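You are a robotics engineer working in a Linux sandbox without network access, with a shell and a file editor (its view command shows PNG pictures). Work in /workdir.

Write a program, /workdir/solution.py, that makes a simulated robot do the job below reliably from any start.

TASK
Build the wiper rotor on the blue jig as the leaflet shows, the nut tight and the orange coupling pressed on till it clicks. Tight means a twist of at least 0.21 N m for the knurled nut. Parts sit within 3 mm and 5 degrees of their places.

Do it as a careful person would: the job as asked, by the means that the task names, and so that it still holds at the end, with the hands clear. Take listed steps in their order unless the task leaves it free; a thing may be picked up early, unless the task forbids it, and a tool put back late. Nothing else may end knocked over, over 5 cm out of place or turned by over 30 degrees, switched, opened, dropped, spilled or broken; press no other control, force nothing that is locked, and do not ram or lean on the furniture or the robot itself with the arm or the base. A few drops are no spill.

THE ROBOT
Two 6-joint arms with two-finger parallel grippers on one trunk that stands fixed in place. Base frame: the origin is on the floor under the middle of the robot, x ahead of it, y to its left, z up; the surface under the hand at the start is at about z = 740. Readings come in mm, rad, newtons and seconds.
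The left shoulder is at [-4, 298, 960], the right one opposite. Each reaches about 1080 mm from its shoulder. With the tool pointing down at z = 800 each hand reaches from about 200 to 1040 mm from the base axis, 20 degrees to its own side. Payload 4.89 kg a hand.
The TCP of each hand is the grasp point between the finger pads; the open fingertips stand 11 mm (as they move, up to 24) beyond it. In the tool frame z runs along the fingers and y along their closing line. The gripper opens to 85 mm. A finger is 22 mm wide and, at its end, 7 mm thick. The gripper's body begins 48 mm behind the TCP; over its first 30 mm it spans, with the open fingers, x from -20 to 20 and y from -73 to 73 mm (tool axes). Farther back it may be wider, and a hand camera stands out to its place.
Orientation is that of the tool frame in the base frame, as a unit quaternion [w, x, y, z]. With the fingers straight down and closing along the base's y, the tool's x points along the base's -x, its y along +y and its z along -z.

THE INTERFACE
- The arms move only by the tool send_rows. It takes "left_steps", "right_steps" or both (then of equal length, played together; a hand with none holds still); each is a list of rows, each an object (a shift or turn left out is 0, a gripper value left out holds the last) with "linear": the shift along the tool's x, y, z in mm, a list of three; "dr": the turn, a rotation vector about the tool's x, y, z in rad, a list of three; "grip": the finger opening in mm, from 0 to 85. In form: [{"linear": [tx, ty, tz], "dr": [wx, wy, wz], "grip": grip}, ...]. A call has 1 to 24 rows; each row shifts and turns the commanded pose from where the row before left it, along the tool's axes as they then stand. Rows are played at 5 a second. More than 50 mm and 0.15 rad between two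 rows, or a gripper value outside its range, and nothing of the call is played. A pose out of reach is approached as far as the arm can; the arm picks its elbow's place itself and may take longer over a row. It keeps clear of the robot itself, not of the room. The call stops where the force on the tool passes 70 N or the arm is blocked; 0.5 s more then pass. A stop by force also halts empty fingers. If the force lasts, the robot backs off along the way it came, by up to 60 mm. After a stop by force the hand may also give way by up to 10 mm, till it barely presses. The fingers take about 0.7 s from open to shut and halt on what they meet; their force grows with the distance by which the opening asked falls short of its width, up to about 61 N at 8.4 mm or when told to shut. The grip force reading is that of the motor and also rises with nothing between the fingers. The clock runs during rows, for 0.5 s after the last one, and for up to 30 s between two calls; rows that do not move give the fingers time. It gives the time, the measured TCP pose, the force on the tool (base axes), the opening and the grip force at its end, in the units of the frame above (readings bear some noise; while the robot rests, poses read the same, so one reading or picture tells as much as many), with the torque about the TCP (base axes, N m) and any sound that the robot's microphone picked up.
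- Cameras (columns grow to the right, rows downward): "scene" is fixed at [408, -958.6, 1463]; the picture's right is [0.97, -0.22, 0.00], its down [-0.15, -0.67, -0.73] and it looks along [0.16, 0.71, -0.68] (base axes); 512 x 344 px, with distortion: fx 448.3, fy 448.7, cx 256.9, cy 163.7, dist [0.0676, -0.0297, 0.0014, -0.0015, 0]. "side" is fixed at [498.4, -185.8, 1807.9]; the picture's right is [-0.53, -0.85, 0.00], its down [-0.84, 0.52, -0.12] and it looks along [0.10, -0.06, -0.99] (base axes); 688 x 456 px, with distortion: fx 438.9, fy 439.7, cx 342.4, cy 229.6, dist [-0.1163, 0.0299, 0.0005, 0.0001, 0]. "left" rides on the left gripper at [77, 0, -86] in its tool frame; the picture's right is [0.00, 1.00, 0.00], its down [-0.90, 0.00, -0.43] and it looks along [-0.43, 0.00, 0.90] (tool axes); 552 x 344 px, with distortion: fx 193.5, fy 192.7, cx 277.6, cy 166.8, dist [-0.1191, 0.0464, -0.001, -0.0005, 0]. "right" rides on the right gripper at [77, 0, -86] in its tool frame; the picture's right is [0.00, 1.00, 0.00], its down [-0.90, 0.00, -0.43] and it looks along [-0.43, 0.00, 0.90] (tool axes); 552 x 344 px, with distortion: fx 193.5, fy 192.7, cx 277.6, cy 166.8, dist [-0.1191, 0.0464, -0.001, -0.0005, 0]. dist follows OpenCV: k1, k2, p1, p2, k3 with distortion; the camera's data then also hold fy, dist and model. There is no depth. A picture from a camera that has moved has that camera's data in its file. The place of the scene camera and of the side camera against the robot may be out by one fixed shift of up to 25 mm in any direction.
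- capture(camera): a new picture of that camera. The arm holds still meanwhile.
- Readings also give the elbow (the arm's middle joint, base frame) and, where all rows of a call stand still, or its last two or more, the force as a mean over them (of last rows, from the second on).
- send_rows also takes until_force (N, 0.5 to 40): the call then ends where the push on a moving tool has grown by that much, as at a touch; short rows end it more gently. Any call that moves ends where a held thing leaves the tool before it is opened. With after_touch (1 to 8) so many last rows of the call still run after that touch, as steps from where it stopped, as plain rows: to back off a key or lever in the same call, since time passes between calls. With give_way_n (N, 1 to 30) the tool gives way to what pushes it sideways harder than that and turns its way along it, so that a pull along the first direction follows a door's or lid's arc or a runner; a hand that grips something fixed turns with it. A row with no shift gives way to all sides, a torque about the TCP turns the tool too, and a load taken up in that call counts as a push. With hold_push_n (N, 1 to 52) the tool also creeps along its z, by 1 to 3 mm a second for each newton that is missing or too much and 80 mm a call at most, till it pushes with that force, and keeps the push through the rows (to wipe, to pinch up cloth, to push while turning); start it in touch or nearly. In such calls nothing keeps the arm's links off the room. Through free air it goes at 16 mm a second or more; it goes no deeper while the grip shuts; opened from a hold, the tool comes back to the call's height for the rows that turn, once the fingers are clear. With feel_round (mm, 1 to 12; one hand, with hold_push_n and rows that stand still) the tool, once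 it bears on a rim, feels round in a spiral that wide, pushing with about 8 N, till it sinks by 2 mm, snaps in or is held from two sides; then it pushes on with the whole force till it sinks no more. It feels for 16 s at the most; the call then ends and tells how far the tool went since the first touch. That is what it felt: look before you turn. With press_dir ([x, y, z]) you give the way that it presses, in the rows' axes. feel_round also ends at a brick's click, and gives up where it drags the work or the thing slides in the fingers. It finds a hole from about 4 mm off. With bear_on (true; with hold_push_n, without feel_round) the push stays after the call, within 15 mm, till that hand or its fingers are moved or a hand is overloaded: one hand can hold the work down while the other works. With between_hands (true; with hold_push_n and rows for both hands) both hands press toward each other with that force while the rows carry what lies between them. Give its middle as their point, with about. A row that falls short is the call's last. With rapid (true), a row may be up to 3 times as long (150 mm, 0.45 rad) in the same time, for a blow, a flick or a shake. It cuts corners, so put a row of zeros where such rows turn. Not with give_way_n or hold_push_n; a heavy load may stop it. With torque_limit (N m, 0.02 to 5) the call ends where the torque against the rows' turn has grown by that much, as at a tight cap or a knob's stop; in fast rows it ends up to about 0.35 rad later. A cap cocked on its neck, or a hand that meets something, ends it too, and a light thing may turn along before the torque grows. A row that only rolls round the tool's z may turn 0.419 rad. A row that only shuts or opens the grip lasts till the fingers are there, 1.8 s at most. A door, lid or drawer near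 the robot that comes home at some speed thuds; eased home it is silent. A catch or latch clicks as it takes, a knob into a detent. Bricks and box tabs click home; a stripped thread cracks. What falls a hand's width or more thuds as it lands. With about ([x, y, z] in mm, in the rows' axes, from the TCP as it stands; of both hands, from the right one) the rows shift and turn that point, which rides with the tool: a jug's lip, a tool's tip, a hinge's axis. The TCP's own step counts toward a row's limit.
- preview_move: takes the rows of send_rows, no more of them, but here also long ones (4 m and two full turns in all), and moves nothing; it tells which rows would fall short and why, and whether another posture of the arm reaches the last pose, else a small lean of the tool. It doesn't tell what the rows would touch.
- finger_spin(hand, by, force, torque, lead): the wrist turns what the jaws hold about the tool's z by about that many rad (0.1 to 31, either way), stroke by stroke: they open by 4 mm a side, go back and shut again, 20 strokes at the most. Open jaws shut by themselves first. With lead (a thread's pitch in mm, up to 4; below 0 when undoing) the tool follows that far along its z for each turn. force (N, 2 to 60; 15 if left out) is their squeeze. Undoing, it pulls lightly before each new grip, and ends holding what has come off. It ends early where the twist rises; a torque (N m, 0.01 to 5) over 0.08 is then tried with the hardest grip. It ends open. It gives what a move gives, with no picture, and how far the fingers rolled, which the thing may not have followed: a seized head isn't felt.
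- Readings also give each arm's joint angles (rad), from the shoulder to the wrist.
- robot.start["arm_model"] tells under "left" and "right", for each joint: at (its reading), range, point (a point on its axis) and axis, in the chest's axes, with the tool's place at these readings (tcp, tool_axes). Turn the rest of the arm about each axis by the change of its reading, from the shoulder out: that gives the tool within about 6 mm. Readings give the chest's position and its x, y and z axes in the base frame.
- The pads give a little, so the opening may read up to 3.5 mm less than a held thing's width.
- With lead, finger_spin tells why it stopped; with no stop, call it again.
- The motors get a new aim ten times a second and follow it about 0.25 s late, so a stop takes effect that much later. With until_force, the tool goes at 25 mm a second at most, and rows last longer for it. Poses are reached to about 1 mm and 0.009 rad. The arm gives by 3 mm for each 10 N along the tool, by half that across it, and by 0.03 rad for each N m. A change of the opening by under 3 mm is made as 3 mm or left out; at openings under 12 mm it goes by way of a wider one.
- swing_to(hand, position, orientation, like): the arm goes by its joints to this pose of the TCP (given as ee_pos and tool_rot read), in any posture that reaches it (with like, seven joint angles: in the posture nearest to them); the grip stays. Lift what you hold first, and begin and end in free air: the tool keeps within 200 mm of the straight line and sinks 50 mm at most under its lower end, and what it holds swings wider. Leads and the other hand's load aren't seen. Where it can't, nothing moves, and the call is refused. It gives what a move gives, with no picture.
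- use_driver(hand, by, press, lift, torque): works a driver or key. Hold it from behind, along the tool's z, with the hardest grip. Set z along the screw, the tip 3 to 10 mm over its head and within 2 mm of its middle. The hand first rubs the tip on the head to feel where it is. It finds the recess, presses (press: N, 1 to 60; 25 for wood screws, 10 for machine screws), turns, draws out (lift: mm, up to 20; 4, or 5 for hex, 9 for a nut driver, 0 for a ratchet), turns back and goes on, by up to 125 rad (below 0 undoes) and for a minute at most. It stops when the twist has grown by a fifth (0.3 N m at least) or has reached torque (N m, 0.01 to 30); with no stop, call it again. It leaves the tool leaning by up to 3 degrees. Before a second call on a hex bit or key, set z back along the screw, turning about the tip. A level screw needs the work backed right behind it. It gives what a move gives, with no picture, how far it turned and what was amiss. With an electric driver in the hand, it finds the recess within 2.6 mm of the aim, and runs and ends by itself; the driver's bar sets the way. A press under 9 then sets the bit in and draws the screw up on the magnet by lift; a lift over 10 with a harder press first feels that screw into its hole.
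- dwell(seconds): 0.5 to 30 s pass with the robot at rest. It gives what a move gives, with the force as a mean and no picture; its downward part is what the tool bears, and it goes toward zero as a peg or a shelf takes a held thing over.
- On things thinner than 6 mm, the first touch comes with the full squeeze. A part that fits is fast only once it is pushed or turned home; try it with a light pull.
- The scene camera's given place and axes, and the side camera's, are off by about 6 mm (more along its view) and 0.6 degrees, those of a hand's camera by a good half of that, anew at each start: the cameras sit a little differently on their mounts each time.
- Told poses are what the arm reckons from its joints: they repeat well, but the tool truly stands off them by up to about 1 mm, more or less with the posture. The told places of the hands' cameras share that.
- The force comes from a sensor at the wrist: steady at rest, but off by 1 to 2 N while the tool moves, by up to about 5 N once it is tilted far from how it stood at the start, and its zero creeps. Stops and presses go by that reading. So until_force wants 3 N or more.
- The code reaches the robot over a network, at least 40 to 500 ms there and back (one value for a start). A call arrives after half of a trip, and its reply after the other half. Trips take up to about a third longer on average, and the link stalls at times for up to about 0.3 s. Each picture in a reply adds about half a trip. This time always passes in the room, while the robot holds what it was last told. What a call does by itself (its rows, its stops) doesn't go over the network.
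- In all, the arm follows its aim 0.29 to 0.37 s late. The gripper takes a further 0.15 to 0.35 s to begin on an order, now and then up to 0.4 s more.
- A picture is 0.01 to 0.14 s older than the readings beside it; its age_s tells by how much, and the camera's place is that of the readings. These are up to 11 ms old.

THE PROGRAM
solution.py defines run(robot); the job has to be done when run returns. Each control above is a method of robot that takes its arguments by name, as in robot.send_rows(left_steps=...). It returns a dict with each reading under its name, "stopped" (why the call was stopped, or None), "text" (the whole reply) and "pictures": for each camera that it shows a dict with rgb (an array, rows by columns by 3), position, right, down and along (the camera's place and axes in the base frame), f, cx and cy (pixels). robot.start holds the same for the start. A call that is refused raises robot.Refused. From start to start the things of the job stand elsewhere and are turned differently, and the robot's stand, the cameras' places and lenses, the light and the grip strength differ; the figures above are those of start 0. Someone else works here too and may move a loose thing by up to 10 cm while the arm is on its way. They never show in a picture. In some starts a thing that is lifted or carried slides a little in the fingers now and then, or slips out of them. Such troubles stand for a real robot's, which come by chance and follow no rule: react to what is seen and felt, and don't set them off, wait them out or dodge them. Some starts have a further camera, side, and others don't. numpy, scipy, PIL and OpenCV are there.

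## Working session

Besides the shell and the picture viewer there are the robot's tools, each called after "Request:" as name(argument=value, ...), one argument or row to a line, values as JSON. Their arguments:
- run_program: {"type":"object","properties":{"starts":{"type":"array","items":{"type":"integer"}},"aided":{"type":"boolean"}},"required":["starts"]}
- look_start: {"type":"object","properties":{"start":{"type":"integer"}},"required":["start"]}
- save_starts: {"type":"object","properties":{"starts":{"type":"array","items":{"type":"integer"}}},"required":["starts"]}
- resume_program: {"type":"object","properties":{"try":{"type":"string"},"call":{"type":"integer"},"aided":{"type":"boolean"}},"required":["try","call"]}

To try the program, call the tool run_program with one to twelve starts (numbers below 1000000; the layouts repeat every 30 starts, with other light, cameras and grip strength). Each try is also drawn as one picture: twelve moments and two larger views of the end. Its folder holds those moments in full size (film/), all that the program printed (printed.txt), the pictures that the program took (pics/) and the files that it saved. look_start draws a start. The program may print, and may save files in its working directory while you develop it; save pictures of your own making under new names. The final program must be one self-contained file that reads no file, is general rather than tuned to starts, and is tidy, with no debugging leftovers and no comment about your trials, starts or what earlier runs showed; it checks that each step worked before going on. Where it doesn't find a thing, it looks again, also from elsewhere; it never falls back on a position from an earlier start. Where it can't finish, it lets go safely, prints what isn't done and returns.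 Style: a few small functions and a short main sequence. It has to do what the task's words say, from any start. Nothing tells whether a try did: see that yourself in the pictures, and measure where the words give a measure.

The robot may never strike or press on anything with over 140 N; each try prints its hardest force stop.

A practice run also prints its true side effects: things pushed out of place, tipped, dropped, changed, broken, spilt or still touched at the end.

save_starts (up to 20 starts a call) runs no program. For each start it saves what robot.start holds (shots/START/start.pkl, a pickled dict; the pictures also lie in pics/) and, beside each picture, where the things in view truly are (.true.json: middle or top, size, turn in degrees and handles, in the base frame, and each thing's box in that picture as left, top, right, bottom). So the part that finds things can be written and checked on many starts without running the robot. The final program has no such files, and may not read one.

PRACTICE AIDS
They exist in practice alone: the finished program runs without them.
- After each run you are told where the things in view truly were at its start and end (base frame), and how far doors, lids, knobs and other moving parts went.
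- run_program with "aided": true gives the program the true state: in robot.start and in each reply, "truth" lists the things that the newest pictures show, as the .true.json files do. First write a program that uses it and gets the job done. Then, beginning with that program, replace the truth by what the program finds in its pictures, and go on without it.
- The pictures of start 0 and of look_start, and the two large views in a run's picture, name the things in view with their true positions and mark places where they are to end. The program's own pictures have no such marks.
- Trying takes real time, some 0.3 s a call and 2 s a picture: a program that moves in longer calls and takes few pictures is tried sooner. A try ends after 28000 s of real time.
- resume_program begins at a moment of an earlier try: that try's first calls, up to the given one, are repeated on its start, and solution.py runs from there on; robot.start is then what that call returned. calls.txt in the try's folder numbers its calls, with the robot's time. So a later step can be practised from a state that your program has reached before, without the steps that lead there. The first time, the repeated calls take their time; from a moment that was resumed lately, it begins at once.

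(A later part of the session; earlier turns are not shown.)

```bash
cd /workdir && sed -n 521,1000p solution.py
```

```text
@dataclass(eq=False)
class Part:
    name: str
    xy: np.ndarray
    yaw: float = 0.0
    score: float = 0.0
    floor: float = TABLE
    pose: str = "upright"   # or "inverted"; "askew", with xy where it is gripped; "lying", with yaw from foot to top

    def around(self, points):
        """Points given about the part's own axis, on the table."""
        return self.xy + points @ about_z(self.yaw)[:2, :2].T


def find_jig(arm):
    """The jig's rough place, from the first of several viewpoints that shows it."""
    for eye in [(540, -250), (680, -250), (400, -250), (540, -550), (540, 0), (680, -550)]:
        view = arm.look_from(at(eye, TABLE + 420), 0)
        plan = Plan([view], (250, -900), (1150, 400), JIG_TOP - 3, 2.0)
        for xy, area, long, short, _ in plan.blobs(BLUE, 0.22):
            if 145 < short and long < 190 and area < 0.87 * long * short:
                return xy
    raise Trouble("the blue jig was not found")


def calibrate(arm, views, jig=None):
    """Fits the camera's mount to the open fingers in the views, and to the jig if that is given."""
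    def misses(guess):
        found = [guess[:6] / (8, 8, 16, 0.3, 0.3, 0.3)]
        for view, rays, points, normals in sightings:
            view.remount(guess[:6])
            rays = rays @ view.axes.T
            if view is not hand:
                points, normals = points @ about_z(guess[8]).T + at(guess[6:], 0), normals @ about_z(guess[8]).T
            hits = view.eye + rays * ((points[:, 2] - view.eye[2]) / rays[:, 2])[:, None]
            found.append(((hits - points) * normals).sum(axis=1) * (3 if view is hand else 1))
        return np.concatenate(found)

    def sight(view, edges, xy, yaw, foot, span):
        view.remount(guess[:6])
        points, normals, offsets = edges.trace(view, xy, yaw, foot, span, masked=view is not hand)
        good, turn = np.isfinite(offsets), about_z(yaw)
        rays = (points + normals * offsets[:, None] - view.eye) @ view.axes
        return view, rays[good], (points[good] - at(xy, 0)) @ turn, normals[good] @ turn

    hand = arm.from_hand(views)
    hand.remount(np.zeros(6))
    shifts = grid(np.arange(-10, 10.1), np.arange(-8, 8.1), np.arange(-14, 14.1, 2))
    shift = shifts[PADS.contrast(hand, shifts).argmax()]
    guess = np.concatenate([-shift @ hand.axes, np.zeros(3), at(jig.xy, jig.yaw) if jig else np.zeros(3)])
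    for span in (11, 6, 4, 2.5, 2):
        if jig and span == 4:
            yaws = np.arange(-60, 60.0)
            bolts = np.array([[at(xy, JIG_TOP + 2) for xy in Part("jig", guess[6:8], a).around(BOLTS)] for a in yaws])
            guess[8] = yaws[np.nansum([view.sample(bolts)[..., 0] for view in views], axis=(0, 2)).argmax()]
        sightings = [sight(hand, PADS, (0, 0), 0, 0, 1.5)]
        sightings += [sight(view, edges, guess[6:8], guess[8], TABLE, span)
                      for view in views if jig for edges in JIG[:1 if span > 5 else 2]]
        result = least_squares(misses, guess, loss="soft_l1", f_scale=span / 4)
        guess = result.x
    if len(result.fun) < (300 if jig else 40) or np.median(abs(result.fun)) > 0.9:
        raise Trouble("the hand camera could not be calibrated")
    arm.mount = guess[:6]
    for view in views:
        view.remount(arm.mount)
    if jig:
        jig.xy, jig.yaw = guess[6:8], guess[8]


def find_fixtures(views, jig):
    """The rack of rods, its x pointing away from the jig, and the leaflet's lower edge behind it."""
    plan = Plan(views, jig.xy - 260, jig.xy + 260, TABLE + 3, 1.5)
    for rack in plan.search("rack", RACK, np.arange(-180, 180, 3), 0.6):
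        rack.xy, rack.yaw, _ = fit([RACK], near(views, rack.xy, 8), rack.xy, rack.yaw)
        rack.yaw += 180 * (heading(rack.yaw) @ (rack.xy - jig.xy) < 0)
        plan = Plan(views, rack.xy - 330, rack.xy + 330, TABLE + 3, 3.0)
        for leaflet in plan.search("leaflet", LEAFLET, rack.yaw + np.arange(-8, 8.1), 0.6):
            return rack, leaflet
    raise Trouble("the rack or the leaflet was not found")


def near(views, xy, count=5):
    return sorted(views, key=lambda view: np.linalg.norm(view.eye - at(xy, TABLE)))[:count]


def best_apart(parts):
    parts = sorted(parts, key=lambda part: -part.score)
    return [part for k, part in enumerate(parts) if all(np.linalg.norm(part.xy - p.xy) > 20 for p in parts[:k])]


def find_racked(views, rack):
    """The rods that stand in the rack."""
    rods = [Part("rod", xy, 0, find_bar(near(views, xy, 8), at(xy, RACK_FLOOR), (46, 130), 4, 0.06)[1], RACK_FLOOR)
            for xy in rack.around(RACK_SLOTS)]
    return [rod for rod in rods if rod.score > 0.5]


def has_stem(views, xy, floor):
    """Tells an upright shaft from a spider, or from nothing."""
    stem = bar_scores(near(views, xy), at(xy, floor + 45)[None], at(xy, floor + 120)[None], 8)[0]
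    return stem > 0.46


def find_large(views, low, high):
    """The shaft, the spider and the disc, where they stand flat within a rectangle."""
    stars = {}
    for part in Plan(views, low, high, TABLE + 8, 1.5).search("spider", star(8), np.arange(0, 120, 5), 0.42):
        part.xy, part.yaw, _ = fit(KINDS["shaft"].shape, near(views, part.xy), part.xy, part.yaw)
        part.name = "shaft" if has_stem(views, part.xy, TABLE) else "spider"
        stars.setdefault(part.name, part)
    return [*stars.values(), *Plan(views, low, high, TABLE + 2, 1.5).search("disc", KINDS["disc"].shape[0], [0], 0.42)]


def find_askew(views, name, low, high):
    """Places within a rectangle where a shaft, spider or disc may rest on something, the best first."""
    edges, found = KINDS[name].shape[0], []
    for floor in RAISED:
        plan = Plan(views, low, high, floor + edges.points[0, 2], 1.5)
        found += [replace(part, floor=floor, pose="askew")
                  for part in plan.search(name, edges, [0] if name == "disc" else np.arange(0, 120, 5), 0.42)]
    found = best_apart(found)
    for part in found if name == "shaft" else []:
        lean, part.score = find_bar(near(views, part.xy, 8), at(part.xy, part.floor), (45, 120), 8, 0.4)
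        part.xy = part.xy + lean * KINDS[name].hang
    return [part for part in found if part.score > 0.42]


def find_toppled(views, low, high):
    """Places within a rectangle where the shaft may lie, sloping from its foot down to its tip, the best first."""
    def stem(height):
        return np.column_stack([middles + (height - 92) * 0.98 * heading(yaws), TABLE + 4 + rise * (1 - height / 184)])

    along, aside, turn, back, rise = grid(range(-52, 53, 4), range(-3, 4), range(-6, 7, 2), (0, 180), (31, 41, 51)).T
    found = [part for z in (TABLE + 20, TABLE + 30)
             for part in Plan(views, low, high, z, 1.5).search("shaft", oblong(70, 15), np.arange(0, 180, 5), 0.36)]
    found = best_apart(part for part in found if part.xy[0] > low[0] + 20)[:10]
    for part in found:
        yaws = part.yaw + turn + back
        middles = part.xy + along[:, None] * heading(yaws) + aside[:, None] * heading(yaws + 90)
        scores = np.minimum(*[bar_scores(near(views, part.xy), stem(a), stem(b), radius)
                              for a, b, radius in [(15, 122, 8), (130, 180, 5.3)]])
        best = scores.argmax()
        part.xy, part.yaw, part.score, part.pose = middles[best], yaws[best], scores[best], "lying"
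    return best_apart(part for part in found if part.score > 0.44)


def find_small(views, low, high, floor=TABLE):
    """Rollers, bushes, nuts and couplings that may stand within a rectangle."""
    plan = Plan(views, low, high, floor + 32, 1.5)
    field = plan.edge_field(WHITE)
    score = np.minimum(*(plan.match(field, edges) for edges in KINDS["roller"].shape))
    found = [Part("roller", plan.place(index), 0, score[index]) for index in plan.peaks(score, 0.72, 15)]
    plan = Plan(views, low, high, floor + 7, 1.5)
    for name, tint, level, least, most in [("bush", BRASS, 0.2, 11, 25), ("nut", BRASS, 0.2, 26, 42),
                                           ("coupling", ORANGE, 0.25, 20, 46)]:
        for xy, _, long, short, _ in plan.blobs(tint, level):
            if least < short and long < most:
                xy, _, share = fit(KINDS[name].shape, near(views, xy), xy, 0, floor)
                found.append(Part(name, xy, 0, share))
    return found


def find_lying(views, name, low, high, floors):
    """Places within a rectangle where a part of that name may lie on one of several levels, the best first."""
    kind, found = KINDS[name], []
    yaws = np.arange(0, 360 if name == "coupling" else 180, 3 if name == "rod" else 10)
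    for floor in floors:
        plan = Plan(views, low, high, floor + kind.radius + 2, 1.5 if max(high - low) > 300 else 1.0)
        found += [replace(part, floor=floor, pose="lying") for part in plan.search(name, kind.side, yaws, 0.45)]
    return best_apart(found)


# ---------------------------------------------------------------- what stands where

def columns(places, radius, top):
    """Upright cylinders as rows of (x, y, radius, top)."""
    return np.array([(x, y, radius, top) for x, y in np.reshape(places, (-1, 2))]).reshape(-1, 4)


def bulk(part):
    """A part as columns."""
    kind, foot = KINDS[part.name], part.floor
    if part.pose == "lying":
        axis = part.around(grid(np.linspace(-1, 1, kind.height // 6 + 1) * max(kind.height / 2 - 4, 0), [0]))
        return columns(axis, kind.radius + 1, foot + 2 * kind.radius)
    if part.name in ("shaft", "spider"):
        arms = part.around(np.vstack([SOCKETS, SOCKETS * 2 / 3]))
        return np.vstack([columns(arms, 12, foot + (16 if part.name == "shaft" else 8)), columns(part.xy, 21, foot + 8),
                          columns(part.xy, 8 if part.name == "shaft" else 15, foot + kind.height)])
    if part.name == "disc":
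        return np.vstack([columns(part.xy, kind.radius, foot + 2), columns(part.xy, 14, foot + kind.height)])
    return columns(part.xy, kind.radius + 2 * (part.name == "rod"), foot + kind.height + 4 * (part.name == "rod"))


class Bench:
    """The arms, and what is known of the things on the table."""

    def __init__(self, robot):
        self.robot = robot
        self.left, self.arm = Arm(robot, "left"), Arm(robot, "right")
        self.jig = self.rack = self.leaflet = self.bare = None
        self.loose = []
        self.tips = []          # where the tips of the rods on the rotor lean to
        self.done = 0           # steps of the leaflet

    def seat(self, rod):
        return self.jig.xy if rod is None else self.jig.around(SOCKETS[rod])

    def floor(self, xy):
        return JIG_TOP if np.linalg.norm(xy - self.jig.xy) < 80 else TABLE

    def on_jig(self, part):
        """Tells whether a standing part reaches over the jig's edge."""
        body = bulk(part)
        return min(np.linalg.norm(body[:, :2] - self.jig.xy, axis=1) - body[:, 2]) < 77

    def obstacles(self, done=None, but=None, used_up=False):
        """Everything but one loose part as columns, as it stands now or with so many steps done."""
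        done = self.done if done is None else done
        gone = set(KINDS) - {name for name, _, _ in STEPS[done if used_up else 0:]}
        slope = [columns(self.leaflet.around(grid([back], np.arange(-205, 206, 20.5))), 12, TABLE + 1.73 * back)
                 for back in range(12, 160, 16)]
        wall = columns(self.jig.xy + (WALL + 1e5, 0), 1e5, TABLE + 1000)
        return np.vstack([wall, columns(self.jig.xy, 81, JIG_TOP), columns(self.jig.around(BOLTS), 6, JIG_TOP + 4),
                          columns(self.jig.around(PINS), 4, JIG_TOP + 12), *slope,
                          columns(self.rack.around(grid([0], np.arange(-72, 73, 8))), 16.5, TABLE + 32)]
                         + [bulk(part) for part in self.loose if part is not but and part.name not in gone]
                         + [bulk(Part(name, self.seat(rod), self.jig.yaw, floor=foot))
                            for name, rod, foot in STEPS[:done]])

    def around(self, rod):
        """The obstacles but those that stand on a rod's own axis, or the shaft's."""
        obstacles = self.obstacles()
        return obstacles[np.linalg.norm(obstacles[:, :2] - self.seat(rod), axis=1) > 1]


def gap(points, obstacles):
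    """The least distance from any of the points to any of the columns."""
    aside = np.linalg.norm(points[:, None, :2] - obstacles[:, :2], axis=2) - obstacles[:, 2]
    return np.maximum(aside, points[:, 2:] - obstacles[:, 3]).min(initial=99)


@cache
def underside(opening):
    """Points on the underside of the hand, in the tool frame."""
    half = opening / 2
    slabs = [(-11, 11, half, half + 7, 24), (-11, 11, half, half + 13, 18), (-14, 14, half, half + 30, -17),
             (-19, 19, 0, half + 44, -45), (-19, 19, 0, 70, -66), (-53, 0, 0, 20, -80), (62, 97, 0, 14, -81),
             (-26, 26, 0, 37, -95), (0, 70, 0, 20, -100)]
    points = np.vstack([grid(*[np.linspace(a, b, int(b - a) // 9 + 2) for a, b in [(x0, x1), (y0, y1)]], [z])
                        for x0, x1, y0, y1, z in slabs])
    points = np.vstack([points, grid([-42, 42], [0, 22], [-130, -165, -200, -235])])
    return np.vstack([points, points * (1, -1, 1)])


@dataclass
class Grasp:
    """How the hand holds a part."""
    name: str
    width: float
    tilt: float             # of the hand, when the part is as it shall be put
    foot: np.ndarray        # the part's lowest point under its middle, from the TCP in the tool frame
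    turn: float = 0.0       # the part's yaw less the hand's
    pose: str = "upright"
    spare: float = 13.0     # by how much the fingers open wider than the part

    def pos(self, xy, foot, yaw):
        """Where the TCP is when the part's foot is at a given place."""
        return at(xy, foot) - tool_axes(yaw, self.tilt) @ self.foot

    @property
    def opening(self):
        return self.width + self.spare

    @property
    def radius(self):
        kind = KINDS[self.name]
        return np.hypot(kind.radius, kind.height / 2 * (self.pose == "lying"))


def grasps(name):
    """The ways to hold a standing part, the plainest first, each with what it costs in mm of clearance."""
    for tilt in (0, 10, -10, 18, -18, 26, -26, 34):
        for aside, higher in {"bush": [(0, 0), (-5, 0), (5, 0)], "rod": [(0, 0), (0, 10)]}.get(name, [(0, 0)]):
            below = KINDS[name].hang - 18 + higher + (11 + abs(aside)) * abs(np.sin(np.radians(tilt)))
            cost = 2 * bool(tilt) + abs(tilt) / 10 + abs(aside) / 4 + higher / 3
            yield Grasp(name, KINDS[name].width, tilt, (aside, 0, 18) - below * tool_axes(0, tilt)[2]), cost


def room(arm, pos, yaw, tilt, opening, obstacles, spin=0.0):
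    """The room round the hand at a pose; -99 where that is out of reach."""
    wrist = arm.wrist(pos, yaw, tilt)
    if wrist is None or not arm.reaches(at(pos, TRAVEL), yaw, tilt):
        return -99.0
    aside = np.linalg.norm(obstacles[:, :2] - pos[:2], axis=1) - obstacles[:, 2]
    return min(gap(pos + underside(opening) @ tool_axes(yaw, tilt, spin).T, obstacles[aside < 170 + 2 * abs(tilt)]),
               gap(wrist - 48 * UP, obstacles + (0, 0, 40, 0)))


def best_yaw(arm, grasp, xy, foot, obstacles, yaws=None):
    """The yaw that leaves the hand the most room, within reason, and winds the wrist least: (yaw, room)."""
    yaws = np.arange(-180, 180, 7.5) if yaws is None else yaws
    rooms = [room(arm, grasp.pos(xy, foot, yaw), yaw, grasp.tilt, grasp.opening, obstacles) for yaw in yaws]
    best = np.argmax(np.minimum(rooms, 10) - abs(arm.unwound(xy, yaws) - arm.bearing(xy)) / 90)
    return yaws[best], rooms[best]


def plan_pick(arm, part, obstacles, upright=False):
    """The best way for an arm to take a standing part, as (grasp, yaw), or None."""
    best, value = None, -np.inf
    yaws = part.yaw + FLATS if (part.name, part.pose) == ("spider", "upright") else None
    for grasp, cost in grasps(part.name):
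        grasp.spare += 6 * (part.pose == "askew")
        if 10 - cost > value and not (upright and grasp.tilt):
            yaw, free = best_yaw(arm, grasp, part.xy, part.floor, obstacles, yaws)
            if free >= 1.5 and min(free, 10) - cost > value:
                best, value = (grasp, yaw), min(free, 10) - cost
    return best


def turning(part):
    """Ways to take a part that lies or is inverted and give it a quarter turn, for plan_low."""
    for tilt, then in [(-52, 38), (38, -52)] + [(15, -75)] * (part.name == "shaft"):
        one_way = [180 * (tilt > 0)] if part.name in ("shaft", "coupling") else (0, 180)
        for turn in one_way if part.pose == "lying" else range(0, 360, 15):
            yield turn, 0, tilt, then, {"rod": 25, "shaft": -15}.get(part.name, 0), 13


def fetching(part):
    """Ways to take a lying part as it is, by its sides or its ends, for plan_low."""
    long = part.name == "rod"
    for turn, tilt, slide, (skew, spare) in product(
            range(0, 360, 180 if long else 90), (0, 15, -15, 30, -30, 45, -45),
            (0, 20, -20, 40, -40, 55, -55) if long else (0, 4, -4, 8, -8), [(0, 13), (0, 6), (20, 13), (-20, 13)]):
        yield turn, skew, tilt, tilt, slide, spare


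def plan_low(bench, arm, part, ways):
    """The best of some ways to take a part with the fingertips down on what it lies on: (grasp, pos, yaw, tilt)."""
    kind, obstacles = KINDS[part.name], bench.obstacles(but=part)
    best, value = None, -np.inf
    for turn, skew, tilt, then, slide, spare in ways:
        yaw, side = part.yaw + turn + skew, 1 if tilt >= 0 else -1
        width = STEM if part.name == "shaft" else kind.height if part.pose == "lying" and turn % 180 else kind.width
        cost = abs(tilt) / 20 + abs(slide) / kind.height * 8 + (width != kind.width) + abs(skew) / 5 + (13 - spare) / 2
        if 8 - cost <= value:
            continue
        axes, place = tool_axes(yaw, tilt), part.xy - side * slide * heading(part.yaw + turn)
        corner = at(place - side * (11 - abs(tilt) / 6.4) * heading(yaw), bench.floor(place) + 2)
        pos = corner - axes @ (11 * side, 0, 24)
        free = room(arm, pos, yaw, tilt, width + spare, obstacles)
        top = at(pos, TRAVEL)
        turns = arm.reaches(top, yaw, then) or all(arm.reaches(top, arm.bearing(pos), t) for t in (tilt, then))
        if free >= 1.5 and min(free, 8) - cost > value and turns:
            pose = "upright" if part.pose == "lying" and then != tilt else "lying"
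            before, after = (min(kind.radius, 22) if p == "lying" else kind.height / 2 for p in (part.pose, pose))
            middle = axes.T @ (at(part.xy, bench.floor(part.xy) + before) - pos) * (1, 0, 1)
            foot = middle - after * tool_axes(0, then)[2]
            best, value = (Grasp(part.name, width, then, foot, -turn, pose, spare), pos, yaw, tilt), min(free, 8) - cost
    return best


def plan_righting(bench, arm, part):
    """The next move for a part that is not upright: a quarter turn where there is room, else out into the open."""
    ends = np.array([at(xy, TABLE) for xy in bulk(part)[:, :2]])
    level = part.name != "rod" or gap(ends, bench.obstacles(but=part)) > 1
    return (level and plan_low(bench, arm, part, turning(part))
            or part.pose == "lying" and part.name != "shaft" and plan_low(bench, arm, part, fetching(part)))


def clear_height(arm, xy, yaw, obstacles):
    """The least TCP height at which the hand, its wrist and the held part pass safely over a place."""
    grasp, axes = arm.held, tool_axes(yaw, arm.held.tilt)
    foot, wrist = axes @ grasp.foot, arm.wrist(at(xy, TRAVEL), yaw, grasp.tilt)
    bodies = [(underside(grasp.width) @ axes.T, 0), (foot[None] - 13 * UP, grasp.radius)]
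    bodies += [] if wrist is None else [(wrist - at(xy, TRAVEL + 48), 40)]
    obstacles, height = obstacles[obstacles[:, 3] < TRAVEL + 99], TABLE + 55 - foot[2]
    for points, radius in bodies:
        aside = np.linalg.norm(xy + points[:, None, :2] - obstacles[:, :2], axis=2) - obstacles[:, 2] - radius
        height = np.max(obstacles[:, 3] + 12 - points[:, 2:], where=aside < 18, initial=height)
    return height


# ---------------------------------------------------------------- looking round

def park(arm):
    arm.travel(at(arm.base + (360, 100 if arm.side == "left" else -100, 0), TABLE + 340), 0, height=TABLE + 280)


def look_round(bench, xy):
    """Pictures of a place from all sides."""
    return [bench.arm.look_from(at(xy - back * heading(yaw), TABLE + 330), yaw)
            for yaw, back in [(0, 130), (-140, 150), (-90, 20), (0, 0), (150, 150), (90, 20)]]


def in_the_open(bench, part):
    """Tells whether a finding is a real thing, not a picture in the leaflet."""
    ahead, aside = (part.xy - bench.leaflet.xy) @ about_z(bench.leaflet.yaw)[:2, :2]
    return ahead < 0 or abs(aside) > 215 + ahead / 2


def unlisted(bench, part):
    return all(np.linalg.norm(part.xy - other.xy) > 11 for other in bench.loose)


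def unhidden(bench, name, views):
    """The views without the known things; a rod may lie across the low ones on the jig."""
    obstacles = bench.obstacles()
    low = (obstacles[:, 3] < JIG_TOP + 17) & (np.linalg.norm(obstacles[:, :2] - bench.jig.xy, axis=1) < 80)
    return [view.without(obstacles[~low] if name == "rod" else obstacles) for view in views]


def examine(bench, name, xy):
    """Looks closely at a place: lists a part of that name in whatever pose it is there; tells whether it is."""
    arm, kind, obstacles = bench.arm, KINDS[name], bench.obstacles()
    arm.rise()
    arm.grip(85)
    for z in (TABLE + 110, TABLE + 175, TRAVEL):
        eyes = [at(xy + (z - TABLE) / 5 * heading(angle), z + 86) for angle in (0, 120, 240)]
        if z == TRAVEL or all(room(arm, eye - tool_axes(90) @ CAMERA, 90, 0, 85, obstacles) > 25 for eye in eyes):
            break
    views = unhidden(bench, name, [arm.look_from(eye, 90) for eye in eyes])
    arm.rise()
    floor, reach = bench.floor(xy), kind.height / 2 + 40
    across = name == "rod" and np.linalg.norm(xy - bench.jig.xy) < 150
    parts = find_lying(views, name, xy - reach, xy + reach, RAISED if across else [floor])[:1]
    for part in parts:
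        part.xy, part.yaw, part.score = fit([kind.side], views, part.xy, part.yaw, part.floor)
    for start in [part.xy for part in parts] + [xy]:
        if kind.shape:
            there, _, share = fit(kind.shape, views, start, 0, floor + 2, (7, 4, 2, 1.5))
            parts.append(Part(name, there, 0, share - 0.15, floor))
            bore = np.mean([BORE.contrast(view, at(there, floor)[None], gap=2.5) for view in views])
            if name == "coupling" and share > 0.3 and bore > 0.7:
                parts.append(Part(name, there, 0, bore, floor, "inverted"))
    best = max(parts, key=lambda part: part.score, default=None)
    if best and best.score > 0.24:
        bench.loose.append(best)
    return best in bench.loose


def missing(bench):
    return Counter(name for name, _, _ in STEPS[bench.done:]) - Counter(part.name for part in bench.loose)


def find_fallen(bench, views):
    """Looks for the missing parts in any pose, on the table and on the jig."""
    for name, count in missing(bench).items():
        rest, jig = unhidden(bench, name, views), bench.jig.xy
        low, high = jig - (372, 750), jig + (WALL + (-60 if name in ("rod", "shaft") else 25), 490)
        if not KINDS[name].side:
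            parts = find_askew(rest, name, low, high) + (find_toppled(rest, low, high) if name == "shaft" else [])
            bench.loose += best_apart(part for part in parts if in_the_open(bench, part))[:1]
            continue
        hints = (find_lying(rest, name, low, high, [TABLE]) + find_small(rest, low, high)
                 + find_lying(rest, name, jig - 160, jig + 160, RAISED[1:] if name == "rod" else [JIG_TOP])
                 + find_small(rest, jig - 100, jig + 100, JIG_TOP))
        hints = best_apart(part for part in hints if part.name == name and in_the_open(bench, part))
        for hint in hints[:count + 3]:
            if missing(bench)[name] and unlisted(bench, hint):
                examine(bench, name, hint.xy)


def list_parts(bench, found):
    """Keeps the findings that are needed and can be real: the large first, then the nearest to the jig."""
    def rank(part):
        return KINDS[part.name].radius < 50, part.name == "coupling", np.linalg.norm(part.xy - bench.jig.xy)

    bench.loose = []
    for part in sorted(found, key=rank):
        real = part.score > 0.33 and in_the_open(bench, part) and not bench.on_jig(part)
        if real and missing(bench)[part.name] and unlisted(bench, part):
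            if part.name == "coupling":
                examine(bench, part.name, part.xy)
            else:
                bench.loose.append(part)


def survey(bench, views=()):
```

```bash
cd /workdir && sed -n 1001,1489p solution.py
```

```text
    """Lists the loose parts anew; where some are missing, it looks again from other sides."""
    arm, jig = bench.arm, bench.jig
    low, high = jig.xy - (330, 520), jig.xy + (300, 470)
    arm.rise()
    arm.grip(85)
    for yaw, lane in [(90, -40), (-90, 40)]:
        stations = np.arange(-450, 250, 115) * np.sin(np.radians(yaw))
        views = list(views) + [arm.look_from(at(jig.xy + (lane + 40 * (-1) ** k, y), TABLE + 350), yaw)
                               for k, y in enumerate(stations[::-1])]
        found = find_racked(views, bench.rack) + find_large(views, low, high) + find_small(views, low, high)
        list_parts(bench, found)
        if not missing(bench):
            break
    bench.bare = Plan(views, low, high, TABLE, 5.0)
    if missing(bench):
        find_fallen(bench, views)
    if missing(bench):
        find_fallen(bench, look_round(bench, jig.xy))


def prepare(bench):
    """Finds the jig, calibrates the camera on it, and finds everything else."""
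    park(bench.left)
    bench.jig = Part("jig", find_jig(bench.arm))
    views = look_round(bench, bench.jig.xy)
    calibrate(bench.arm, views, bench.jig)
    bench.rack, bench.leaflet = find_fixtures(views, bench.jig)
    survey(bench, views)


# ---------------------------------------------------------------- taking and putting

def turn_over(bench, arm, disc):
    """Pinches the rim of a disc that stands on its hub, rolls it over in the air and lays it down again."""
    def rim_at(yaw, height, back=0.0):
        return at(disc.xy - (53 + back) * heading(yaw), TABLE + height)

    def free(yaw):
        return min(room(arm, rim_at(yaw, 29, back), yaw, 55, 20, bench.obstacles(but=disc), spin)
                   for back, spin in product((0, 22), (-90, 0, 90)))

    yaw = max(arm.bearing(disc.xy) + np.array(sorted(range(-80, 81, 10), key=abs)), key=lambda yaw: min(free(yaw), 15))
    if free(yaw) < 0:
        raise Trouble("there is no room to turn the disc over")
    arm.travel(rim_at(yaw, 140, 22), yaw, 55)
    arm.grip(20)
    try:
        arm.roll(90)
        arm.go(rim_at(yaw, 50, 22))
        arm.feel(rim_at(yaw, 22, 22), force=4)
        height = arm.pos[2] + 1.5 - TABLE
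        arm.go(rim_at(yaw, height, 22))
        arm.feel(rim_at(yaw, height))
        arm.grip(0)
        arm.go(rim_at(yaw, 140), step=10)
        arm.roll(0)
        arm.roll(-90)
        arm.feel(rim_at(yaw, height + 2), force=4)
        arm.grip(20)
        arm.feel(rim_at(yaw, height + 2))
        arm.go(at(rim_at(yaw, 0, 22), arm.aim[2]), step=8)
    finally:
        arm.rise(TABLE + 140)
        arm.roll(0)


def seize(bench, arm, part, grasp, pos, deeper=0.0):
    """Goes down to a loose part and shuts the fingers on it; a wide plate may meet the fingertips early."""
    arm.go(pos + 32 * UP, step=12)
    touched = arm.feel(pos - deeper * UP)
    if np.linalg.norm(arm.pos - pos) > (14 if part.name in ("spider", "disc") else 3 + deeper):
        raise Lost(f"something is in the way at the {part.name}")
    arm.grip(grasp.width - (8 if part.name == "bush" else 5.5))
    if not -2.2 < arm.width - grasp.width < (9 if part.pose == "askew" or grasp.pose == "lying" else 2.2):
        arm.grip(grasp.opening)
        if touched and part.name == "disc":
            turn_over(bench, arm, part)
        raise Lost(f"the fingers did not close on the {part.name}")
    arm.held = grasp
    bench.loose.remove(part)


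def pick(bench, arm, part, grasp, yaw):
    """Takes a standing part, after a close look at it."""
    arm.travel(at(grasp.pos(part.xy, part.floor, yaw), TRAVEL), yaw, grasp.tilt)
    arm.grip(grasp.opening)
    arm.go(grasp.pos(part.xy, part.floor + (50 if part.name in ("roller", "rod", "shaft") else 40), yaw))
    if part.name != "rod" and part.pose != "askew":
        xy, part.yaw, share = fit(KINDS[part.name].shape, [arm.look()], part.xy, part.yaw, part.floor)
        if share < 0.28:
            raise Lost(f"the {part.name} is no longer where it was")
        part.xy = xy
    grasp.turn = part.yaw - yaw
    seize(bench, arm, part, grasp, grasp.pos(part.xy, part.floor, yaw), deeper=6 * (part.pose == "askew"))


def pick_low(bench, arm, part, grasp, pos, yaw, tilt):
    """Takes a part that is not upright, and turns it in the air as the grasp demands."""
    arm.travel(at(pos, TRAVEL), yaw, tilt)
    arm.grip(grasp.opening)
    seize(bench, arm, part, grasp, pos, deeper=3)
    grasp.foot = grasp.foot + arm.axes[2] * (pos[2] - arm.pos[2])
    arm.rise(max(clear_height(arm, pos[:2], yaw, bench.obstacles()), TABLE + 85), step=15)
    if not arm.reaches(at(pos, TRAVEL), yaw, grasp.tilt):
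        arm.travel(at(pos, TRAVEL), arm.bearing(pos), tilt)
    arm.go(arm.aim, tilt=grasp.tilt)


def carry(bench, arm, xy, foot, yaw):
    """Brings the held part's foot to a place, steadily and no higher than the things on the way demand."""
    grasp, obstacles = arm.held, bench.obstacles()
    goal = grasp.pos(xy, foot, yaw)
    top = max(clear_height(arm, place, yaw, obstacles) for place in np.linspace(arm.aim[:2], goal[:2], 20))
    poses = arm.route(goal, yaw, grasp.tilt, max(top, goal[2], TRAVEL))
    for way in np.linspace(poses[:-1], poses[1:], 40, axis=1):
        heights = np.maximum.accumulate([clear_height(arm, pose[:2], pose[2], obstacles) for pose in way])
        for leg in sorted({np.searchsorted(heights, heights[0] + 20) - 1, len(way) - 1}):
            arm.rise(heights[leg], step=20)
            arm.go(at(way[leg], max(heights[leg], arm.aim[2])), *way[leg, 2:], step=25)
    arm.go(goal, step=20)


def lower(arm, xy, foot):
    """Feels the held part down till its foot is at a height or it touches; returns the foot's height."""
    arm.feel(arm.held.pos(xy, foot, arm.yaw))
    return (arm.pos + arm.axes @ arm.held.foot)[2]


def captive(arm):
    """Tells whether the held part is hemmed in from both sides, as in a socket."""
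    middle, touches = arm.pos + 2.5 * UP, []
    for side in (-8, 8):
        arm.go(middle)
        touches.append(arm.feel(middle + side * arm.axes[:, 1], force=4))
    arm.go(middle)
    return all(touches)


NUDGES = np.vstack([(0, 0), 2 * heading((0, 180, 90, 270)), 3.5 * heading((0, 180, 45, 225, 135, 315))])


def enter(arm, xy, goal, play=2.5, clear=0.0):
    """Lowers the held part to within `play` of a height, or a shaft or rod till it is hemmed in.

    Where it catches, it is lifted to `clear` over that height at least, and tried a little aside."""
    name = arm.held.name
    for nudge in NUDGES @ about_z(arm.yaw)[:2, :2].T:
        arm.go(at(arm.held.pos(xy + nudge, 0, arm.yaw), arm.aim[2]))
        reached = lower(arm, xy + nudge, goal - 2)
        if play and reached < goal + play or name in ("shaft", "rod") and captive(arm):
            return
        arm.rise(max(arm.pos[2] + 6, arm.held.pos(xy, goal + clear, arm.yaw)[2]), step=10)
    raise Lost(f"the {name} did not go into its place")


def release(arm):
    opening, arm.held = arm.held.width + 13, None
    arm.grip(opening)
    arm.rise(arm.pos[2] + 55, step=15)
    arm.rise()


def free_spots(bench, arm):
    """Places for the held part, the best first: the rack's slots for an upright rod, else bare table."""
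    grasp, plan, obstacles = arm.held, bench.bare, bench.obstacles(len(STEPS))
    if grasp.name == "rod" and grasp.pose == "upright":
        return [xy for xy in bench.rack.around(RACK_SLOTS) if all(np.linalg.norm(xy - p.xy) > 15 for p in bench.loose)]
    plain = np.linalg.norm(np.nan_to_num(plan.colour, nan=1) * (1, 4, 2), axis=2) < 0.45
    wide = cv2.distanceTransform(np.pad(plain, 1).astype(np.uint8), cv2.DIST_L2, 5)[1:-1, 1:-1] * plan.scale
    spots = [xy for xy in plan.place(4 * np.argwhere(wide[::4, ::4] > grasp.radius + 15))
             if np.linalg.norm(xy - bench.jig.xy) > 150 and np.linalg.norm(xy - bench.arm.base[:2]) > 400
             and all(a.reaches(at(xy, TRAVEL + 30), a.bearing(xy)) for a in (arm, bench.arm))]
    free = [gap(at(xy, TABLE - 99)[None], obstacles) - grasp.radius for xy in spots]
    order = np.argsort([np.linalg.norm(xy - arm.pos[:2]) / 15 - min(f, 50) for xy, f in zip(spots, free)])
    return [spots[k] for k in order if free[k] > 12]


def put_down(bench, arm):
    """Puts the held part on a free place, a lying one so that there is room to stand it up even if it rolls."""
    grasp, obstacles = arm.held, bench.obstacles()
    floor = RACK_FLOOR if grasp.name == "rod" and grasp.pose == "upright" else TABLE
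    for xy in free_spots(bench, arm):
        yaws = np.arange(-180, 180, 7.5)
        if grasp.pose == "lying":
            parts = [Part(grasp.name, xy + 12 * (-1) ** k * heading(axis + 90), axis, pose="lying")
                     for k, axis in enumerate(yaws + grasp.turn)]
            good = [bool(plan_low(bench, bench.arm, part, turning(part))) for part in parts]
            yaws = yaws[np.all([np.roll(good, k) for k in range(-2, 3)], axis=0)]
        yaw, free = best_yaw(arm, grasp, xy, floor, obstacles, yaws) if len(yaws) else (0, 0)
        if free >= 2:
            break
    else:
        raise Trouble(f"there is no room to put the {grasp.name} down")
    carry(bench, arm, xy, floor + 50, yaw)
    if floor == RACK_FLOOR:
        enter(arm, xy, floor, clear=33)
    else:
        lower(arm, xy, floor - 4)
    release(arm)
    return Part(grasp.name, xy, yaw + grasp.turn, floor=floor)


def shift(bench, part):
    """One move toward standing a part where the right hand can take it; tells whether either hand got at it."""
    for arm in (bench.arm, bench.left):
        low = part.pose in ("lying", "inverted") and plan_righting(bench, arm, part)
        way = low or part.pose != "lying" and plan_pick(arm, part, bench.obstacles(but=part))
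        if way:
            break
    else:
        return False
    if arm is bench.left:
        park(bench.arm)
    if arm is bench.left and not low:
        arm.grip(85)
        calibrate(arm, [arm.look_from(at(bench.jig.xy + (x, 280), TABLE + 330), 0) for x in (-270, -210, -150)])
    (pick_low if low else pick)(bench, arm, part, *way)
    put = put_down(bench, arm)
    if arm is bench.left:
        park(arm)
    if part.pose == "upright" or put.floor == RACK_FLOOR:
        bench.loose.append(put)
    elif not KINDS[put.name].side:
        survey(bench)
    elif not examine(bench, put.name, put.xy):
        raise Lost(f"the {put.name} did not stay where it was put")
    return True


def awkward(bench, part):
    """Tells whether the right hand could not take a part upright once the rotor has grown."""
    stage = max(k for k, step in enumerate(STEPS) if step[0] == part.name)
    return (part.pose != "upright" or part.floor == JIG_TOP or part.name not in ("shaft", "rod")
            and not plan_pick(bench.arm, part, bench.obstacles(stage, part, used_up=True), upright=True))


def make_room(bench):
    """Stands up what has fallen, and shifts the parts that stand awkwardly."""
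    for _ in range(5):
        parts = [part for part in bench.loose if awkward(bench, part)]
        for part in sorted(parts, key=lambda part: part.pose == "upright"):
            if part in bench.loose and awkward(bench, part):
                shift(bench, part)


def take(bench, name, goal):
    """Picks up the part of that name which is nearest to its goal; where it is hemmed in, a neighbour is shifted."""
    for _ in range(6):
        parts = sorted((p for p in bench.loose if p.name == name), key=lambda p: np.linalg.norm(p.xy - goal))
        if not parts:
            raise Lost(f"no {name} is to be seen")
        for part in parts:
            way = part.pose == "upright" and plan_pick(bench.arm, part, bench.obstacles(but=part), name != "rod")
            if way:
                return pick(bench, bench.arm, part, *way)
        neighbours = sorted(bench.loose, key=lambda p: np.linalg.norm(p.xy - parts[0].xy))[1:4]
        if not any(shift(bench, part) for part in parts + [p for p in neighbours if p.name != "rod"]):
            break
    raise Lost(f"neither hand can get at the {name}")


# ---------------------------------------------------------------- the steps

def present(bench, rod, foot, above):
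    """Brings the held part over its place, turned as it must sit and with room for the hand."""
    arm, grasp = bench.arm, bench.arm.held
    yaws = bench.jig.yaw - grasp.turn + np.array(ARMS) if grasp.name in ("shaft", "spider") else None
    yaw, free = best_yaw(arm, grasp, bench.seat(rod), foot, bench.around(rod), yaws)
    if free < 0:
        raise Lost(f"there is no room for the hand to fit the {grasp.name}")
    carry(bench, arm, bench.tips[rod] if grasp.name in ("bush", "roller") else bench.seat(rod), above, yaw)


def stand(bench, rod, foot):
    """The shaft between the jig's pins, or a rod into its socket."""
    present(bench, rod, foot, foot + 38)
    enter(bench.arm, bench.seat(rod), foot, play=2.5 if rod is None else 0, clear=17)


def thread(bench, rod, foot):
    """A bush or a roller over the tip of its rod, and down as far as the rod lets the hand go."""
    arm = bench.arm
    lowest = max(foot - 2, ROD_TIP - 43 - KINDS[arm.held.name].hang)
    present(bench, rod, lowest, ROD_TIP + 25)
    enter(arm, bench.tips[rod], ROD_TIP - 15)
    lower(arm, bench.seat(rod), ROD_TIP - 32)
    lower(arm, bench.seat(rod), lowest)


def slide_on(bench, rod, foot):
    """A part down over the shaft's tip, till it rests."""
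    name = bench.arm.held.name
    present(bench, rod, foot, SHAFT_TIP + 18)
    enter(bench.arm, bench.jig.xy, foot + KINDS[name].proud, play=4 if name in ("spider", "coupling") else 10)


FITTING = {"shaft": stand, "rod": stand, "bush": thread, "roller": thread}


def straighten(bench):
    """Takes each rod that leans by its top roller and sets it upright, so that the spider's holes meet it."""
    arm, (grasp, _), foot = bench.arm, next(grasps("roller")), ROLLER_TOP - 24
    for rod, tip in enumerate(bench.tips):
        lean = (tip - bench.seat(rod)) * 0.8
        if np.linalg.norm(lean) > 1.5:
            yaw, _ = best_yaw(arm, grasp, bench.seat(rod), foot, bench.around(rod))
            pos = grasp.pos(bench.seat(rod), foot, yaw)
            arm.travel(at(pos[:2] + lean, TRAVEL), yaw)
            arm.grip(grasp.opening + 6)
            arm.go(pos + at(lean, 45))
            arm.feel(pos + at(lean, 0))
            arm.grip(KINDS["roller"].width - 3)
            arm.go(pos)
            arm.grip(grasp.opening)
            arm.rise(step=20)


def top_height(bench, opening, expected):
    """Feels for the top of what is on the shaft with the fingertips; returns by how much it is too high."""
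    arm = bench.arm
    arm.rise(TRAVEL + 10, step=10)
    arm.grip(opening)
    arm.feel(at(bench.jig.xy, expected + FINGERTIPS - 3))
    return arm.pos[2] - FINGERTIPS - expected


def tighten(bench):
    """Runs the nut down the thread till it takes well over the twist that is asked for."""
    arm, (grasp, _), seat = bench.arm, next(grasps("nut")), STEPS[bench.done][2]
    arm.travel(at(bench.jig.xy, TRAVEL), arm.bearing(bench.jig.xy))
    arm.grip(grasp.opening)
    arm.feel(grasp.pos(bench.jig.xy, seat + KINDS["nut"].proud, arm.yaw))
    for _ in range(4):
        reply = arm.read(bench.robot.finger_spin(hand=arm.side, by=24, force=15, torque=0.32, lead=2.2))
        if reply["stopped"]:
            break
    height = top_height(bench, 17, seat + KINDS["nut"].height)
    arm.rise(step=15)
    if "rose to the torque" not in reply["text"] or height > 3:
        raise Trouble("the nut did not come tight at the end of its thread")


def press_home(bench):
    """Presses on the coupling with the shut fingers, ever harder, till it has clicked."""
    arm, top = bench.arm, STEPS[bench.done][2] + KINDS["coupling"].height
    arm.travel(at(bench.jig.xy, TRAVEL + 10), arm.bearing(bench.jig.xy))
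    top_height(bench, 0, top)
    for push in (15, 25, 35, 45, 52):
        if "snap" not in arm.heard:
            arm.send([{}] * 8, hold_push_n=push)
    height = top_height(bench, 0, top)
    arm.rise(TRAVEL + 10, step=10)
    if "snap" not in arm.heard or height > 3:
        raise Trouble("the coupling did not click home")


def find_tip(bench, views, rod, steps):
    """Where a rod's tip leans to: seen on the bare rod, or on the top roller where little of it is bare."""
    seat, length = bench.seat(rod), ROD_TIP - ROD_FOOT
    top = max([JIG_TOP + 16] + [foot + KINDS[name].height for name, k, foot in steps if k == rod and name != "rod"])
    if ROD_TIP - top < 60:
        xy, _, share = fit(KINDS["roller"].shape, views, seat, 0, top - 32, (6, 3, 1.5))
        return Part("rod", seat + (xy - seat) * length / (top - ROD_FOOT), 0, share)
    foot = at(seat, ROD_FOOT)
    lean, score = find_bar(views, foot, (top + 3 - ROD_FOOT, 130), 4, 0.105)
    axes = np.insert(lean + grid(*[np.linspace(-0.03, 0.03, 25)] * 2), 2, 1, axis=1)
    scores = (bar_scores(views, foot + 60 * axes, foot + 130 * axes, 4)
              + 0.7 * cap_scores(views, foot + 131.5 * axes, 3.5))
    return Part("rod", seat + length * axes[scores.argmax(), :2], 0, score)


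def note_tips(bench, views, done):
    if 3 < done < 17:
        bench.tips = [find_tip(bench, views, rod, STEPS[:done]).xy for rod in range(3)]


def rod_stands(bench, rod, tip):
    """Makes sure of a rod that seems to stand in its socket by shutting the fingers on it."""
    arm, (grasp, _), foot = bench.arm, next(grasps("rod")), ROD_FOOT + 10
    yaw, free = best_yaw(arm, grasp, tip.xy, foot, bench.around(rod))
    if tip.score < 0.5 or free < 0:
        return False
    arm.travel(at(tip.xy, TRAVEL), yaw)
    arm.grip(grasp.opening)
    arm.go(grasp.pos(tip.xy, foot + 40, yaw))
    arm.feel(grasp.pos(tip.xy, foot, yaw))
    arm.grip(grasp.width - 4)
    there = abs(arm.width - grasp.width) < 2
    arm.grip(grasp.opening)
    arm.rise(step=20)
    arm.grip(85)
    return there


def look_at_rotor(bench, radius=85, angles=(90, 150, 210, 270)):
    bench.arm.rise()
    bench.arm.grip(85)
    return [bench.arm.look_from(at(xy, TRAVEL + 86), 0) for xy in bench.jig.xy + radius * heading(angles)]


def is_on(bench, views, felt):
    """Tells whether this step's part is on the rotor; one that was felt home on its axis may show less clearly."""
    name, rod, foot = STEPS[bench.done]
    if name == "rod":
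        return rod_stands(bench, rod, find_tip(bench, views, rod, []))
    share = max(fit(KINDS[name].shape, views, bench.seat(rod), bench.jig.yaw, height)[2]
                for height in {foot, foot + KINDS[name].proud})
    least = (0.42 if name in ("spider", "disc") else 0.32) - 0.1 * (felt and rod is None)
    return share > least and (name != "shaft" or has_stem(views, bench.jig.xy, JIG_TOP))


def in_place(bench, felt=False):
    """Looks at the rotor, from other places too if need be; where this step's part is on, notes the rods' tips."""
    for radius, angles in (85, (90, 150, 210, 270)), (65, (290, 240, 120, 70)):
        views = look_at_rotor(bench, radius, angles)
        if is_on(bench, views, felt):
            note_tips(bench, views, bench.done + 1)
            return True
    return False


def tidy(bench):
    """Puts down what a hand still holds, and gets the left arm out of the way."""
    for arm in (bench.left, bench.arm):
        if arm.held:
            put_down(bench, arm)
        arm.rise()
    park(bench.left)


def fit_next(bench):
    """Fits the leaflet's next part; where that goes amiss, it looks round and tries again."""
    name, rod, foot = STEPS[bench.done]
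    offered = False
    for again in range(10):
        try:
            if again:
                tidy(bench)
                if offered and in_place(bench):
                    return
                survey(bench)
            if again or not bench.done:
                make_room(bench)
            if again or (name, rod) == ("bush", 0):     # loose rods lean anew when the fingers have been at them
                note_tips(bench, look_at_rotor(bench), bench.done)
            if name == "spider":
                straighten(bench)
            take(bench, name, bench.seat(rod))
            offered, bench.arm.heard = name != "shaft", ""
            FITTING.get(name, slide_on)(bench, rod, foot)
            release(bench.arm)
            if in_place(bench, felt=True):
                return
            print(f"The {name} is not in its place; looking again.")
        except Lost as why:
            print(f"It seems that {why}; looking again.")
    raise Trouble(f"the {name} could not be fitted")


def let_go(bench):
    """Leaves both hands empty and clear of the work, as far as that can be done."""
    def set_down(arm):
        if arm.held:
            arm.feel(at(arm.pos, TABLE + FINGERTIPS))
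            release(arm)
        park(arm)

    for action, subject in [(tidy, bench), (set_down, bench.left), (set_down, bench.arm)]:
        try:
            action(subject)
        except (Trouble, bench.robot.Refused) as why:
            print(f"While clearing up, {why}.")


def run(robot):
    bench = Bench(robot)
    try:
        prepare(bench)
        for name, _, _ in STEPS:
            fit_next(bench)
            if name == "nut":
                tighten(bench)
            if name == "coupling":
                press_home(bench)
            bench.done += 1
        print("The rotor is built, the nut is tight and the coupling has clicked.")
    except Exception as why:
        print(f"Stopped: {why}.  Not done:", ", ".join(name for name, _, _ in STEPS[bench.done:]))
    let_go(bench)
```

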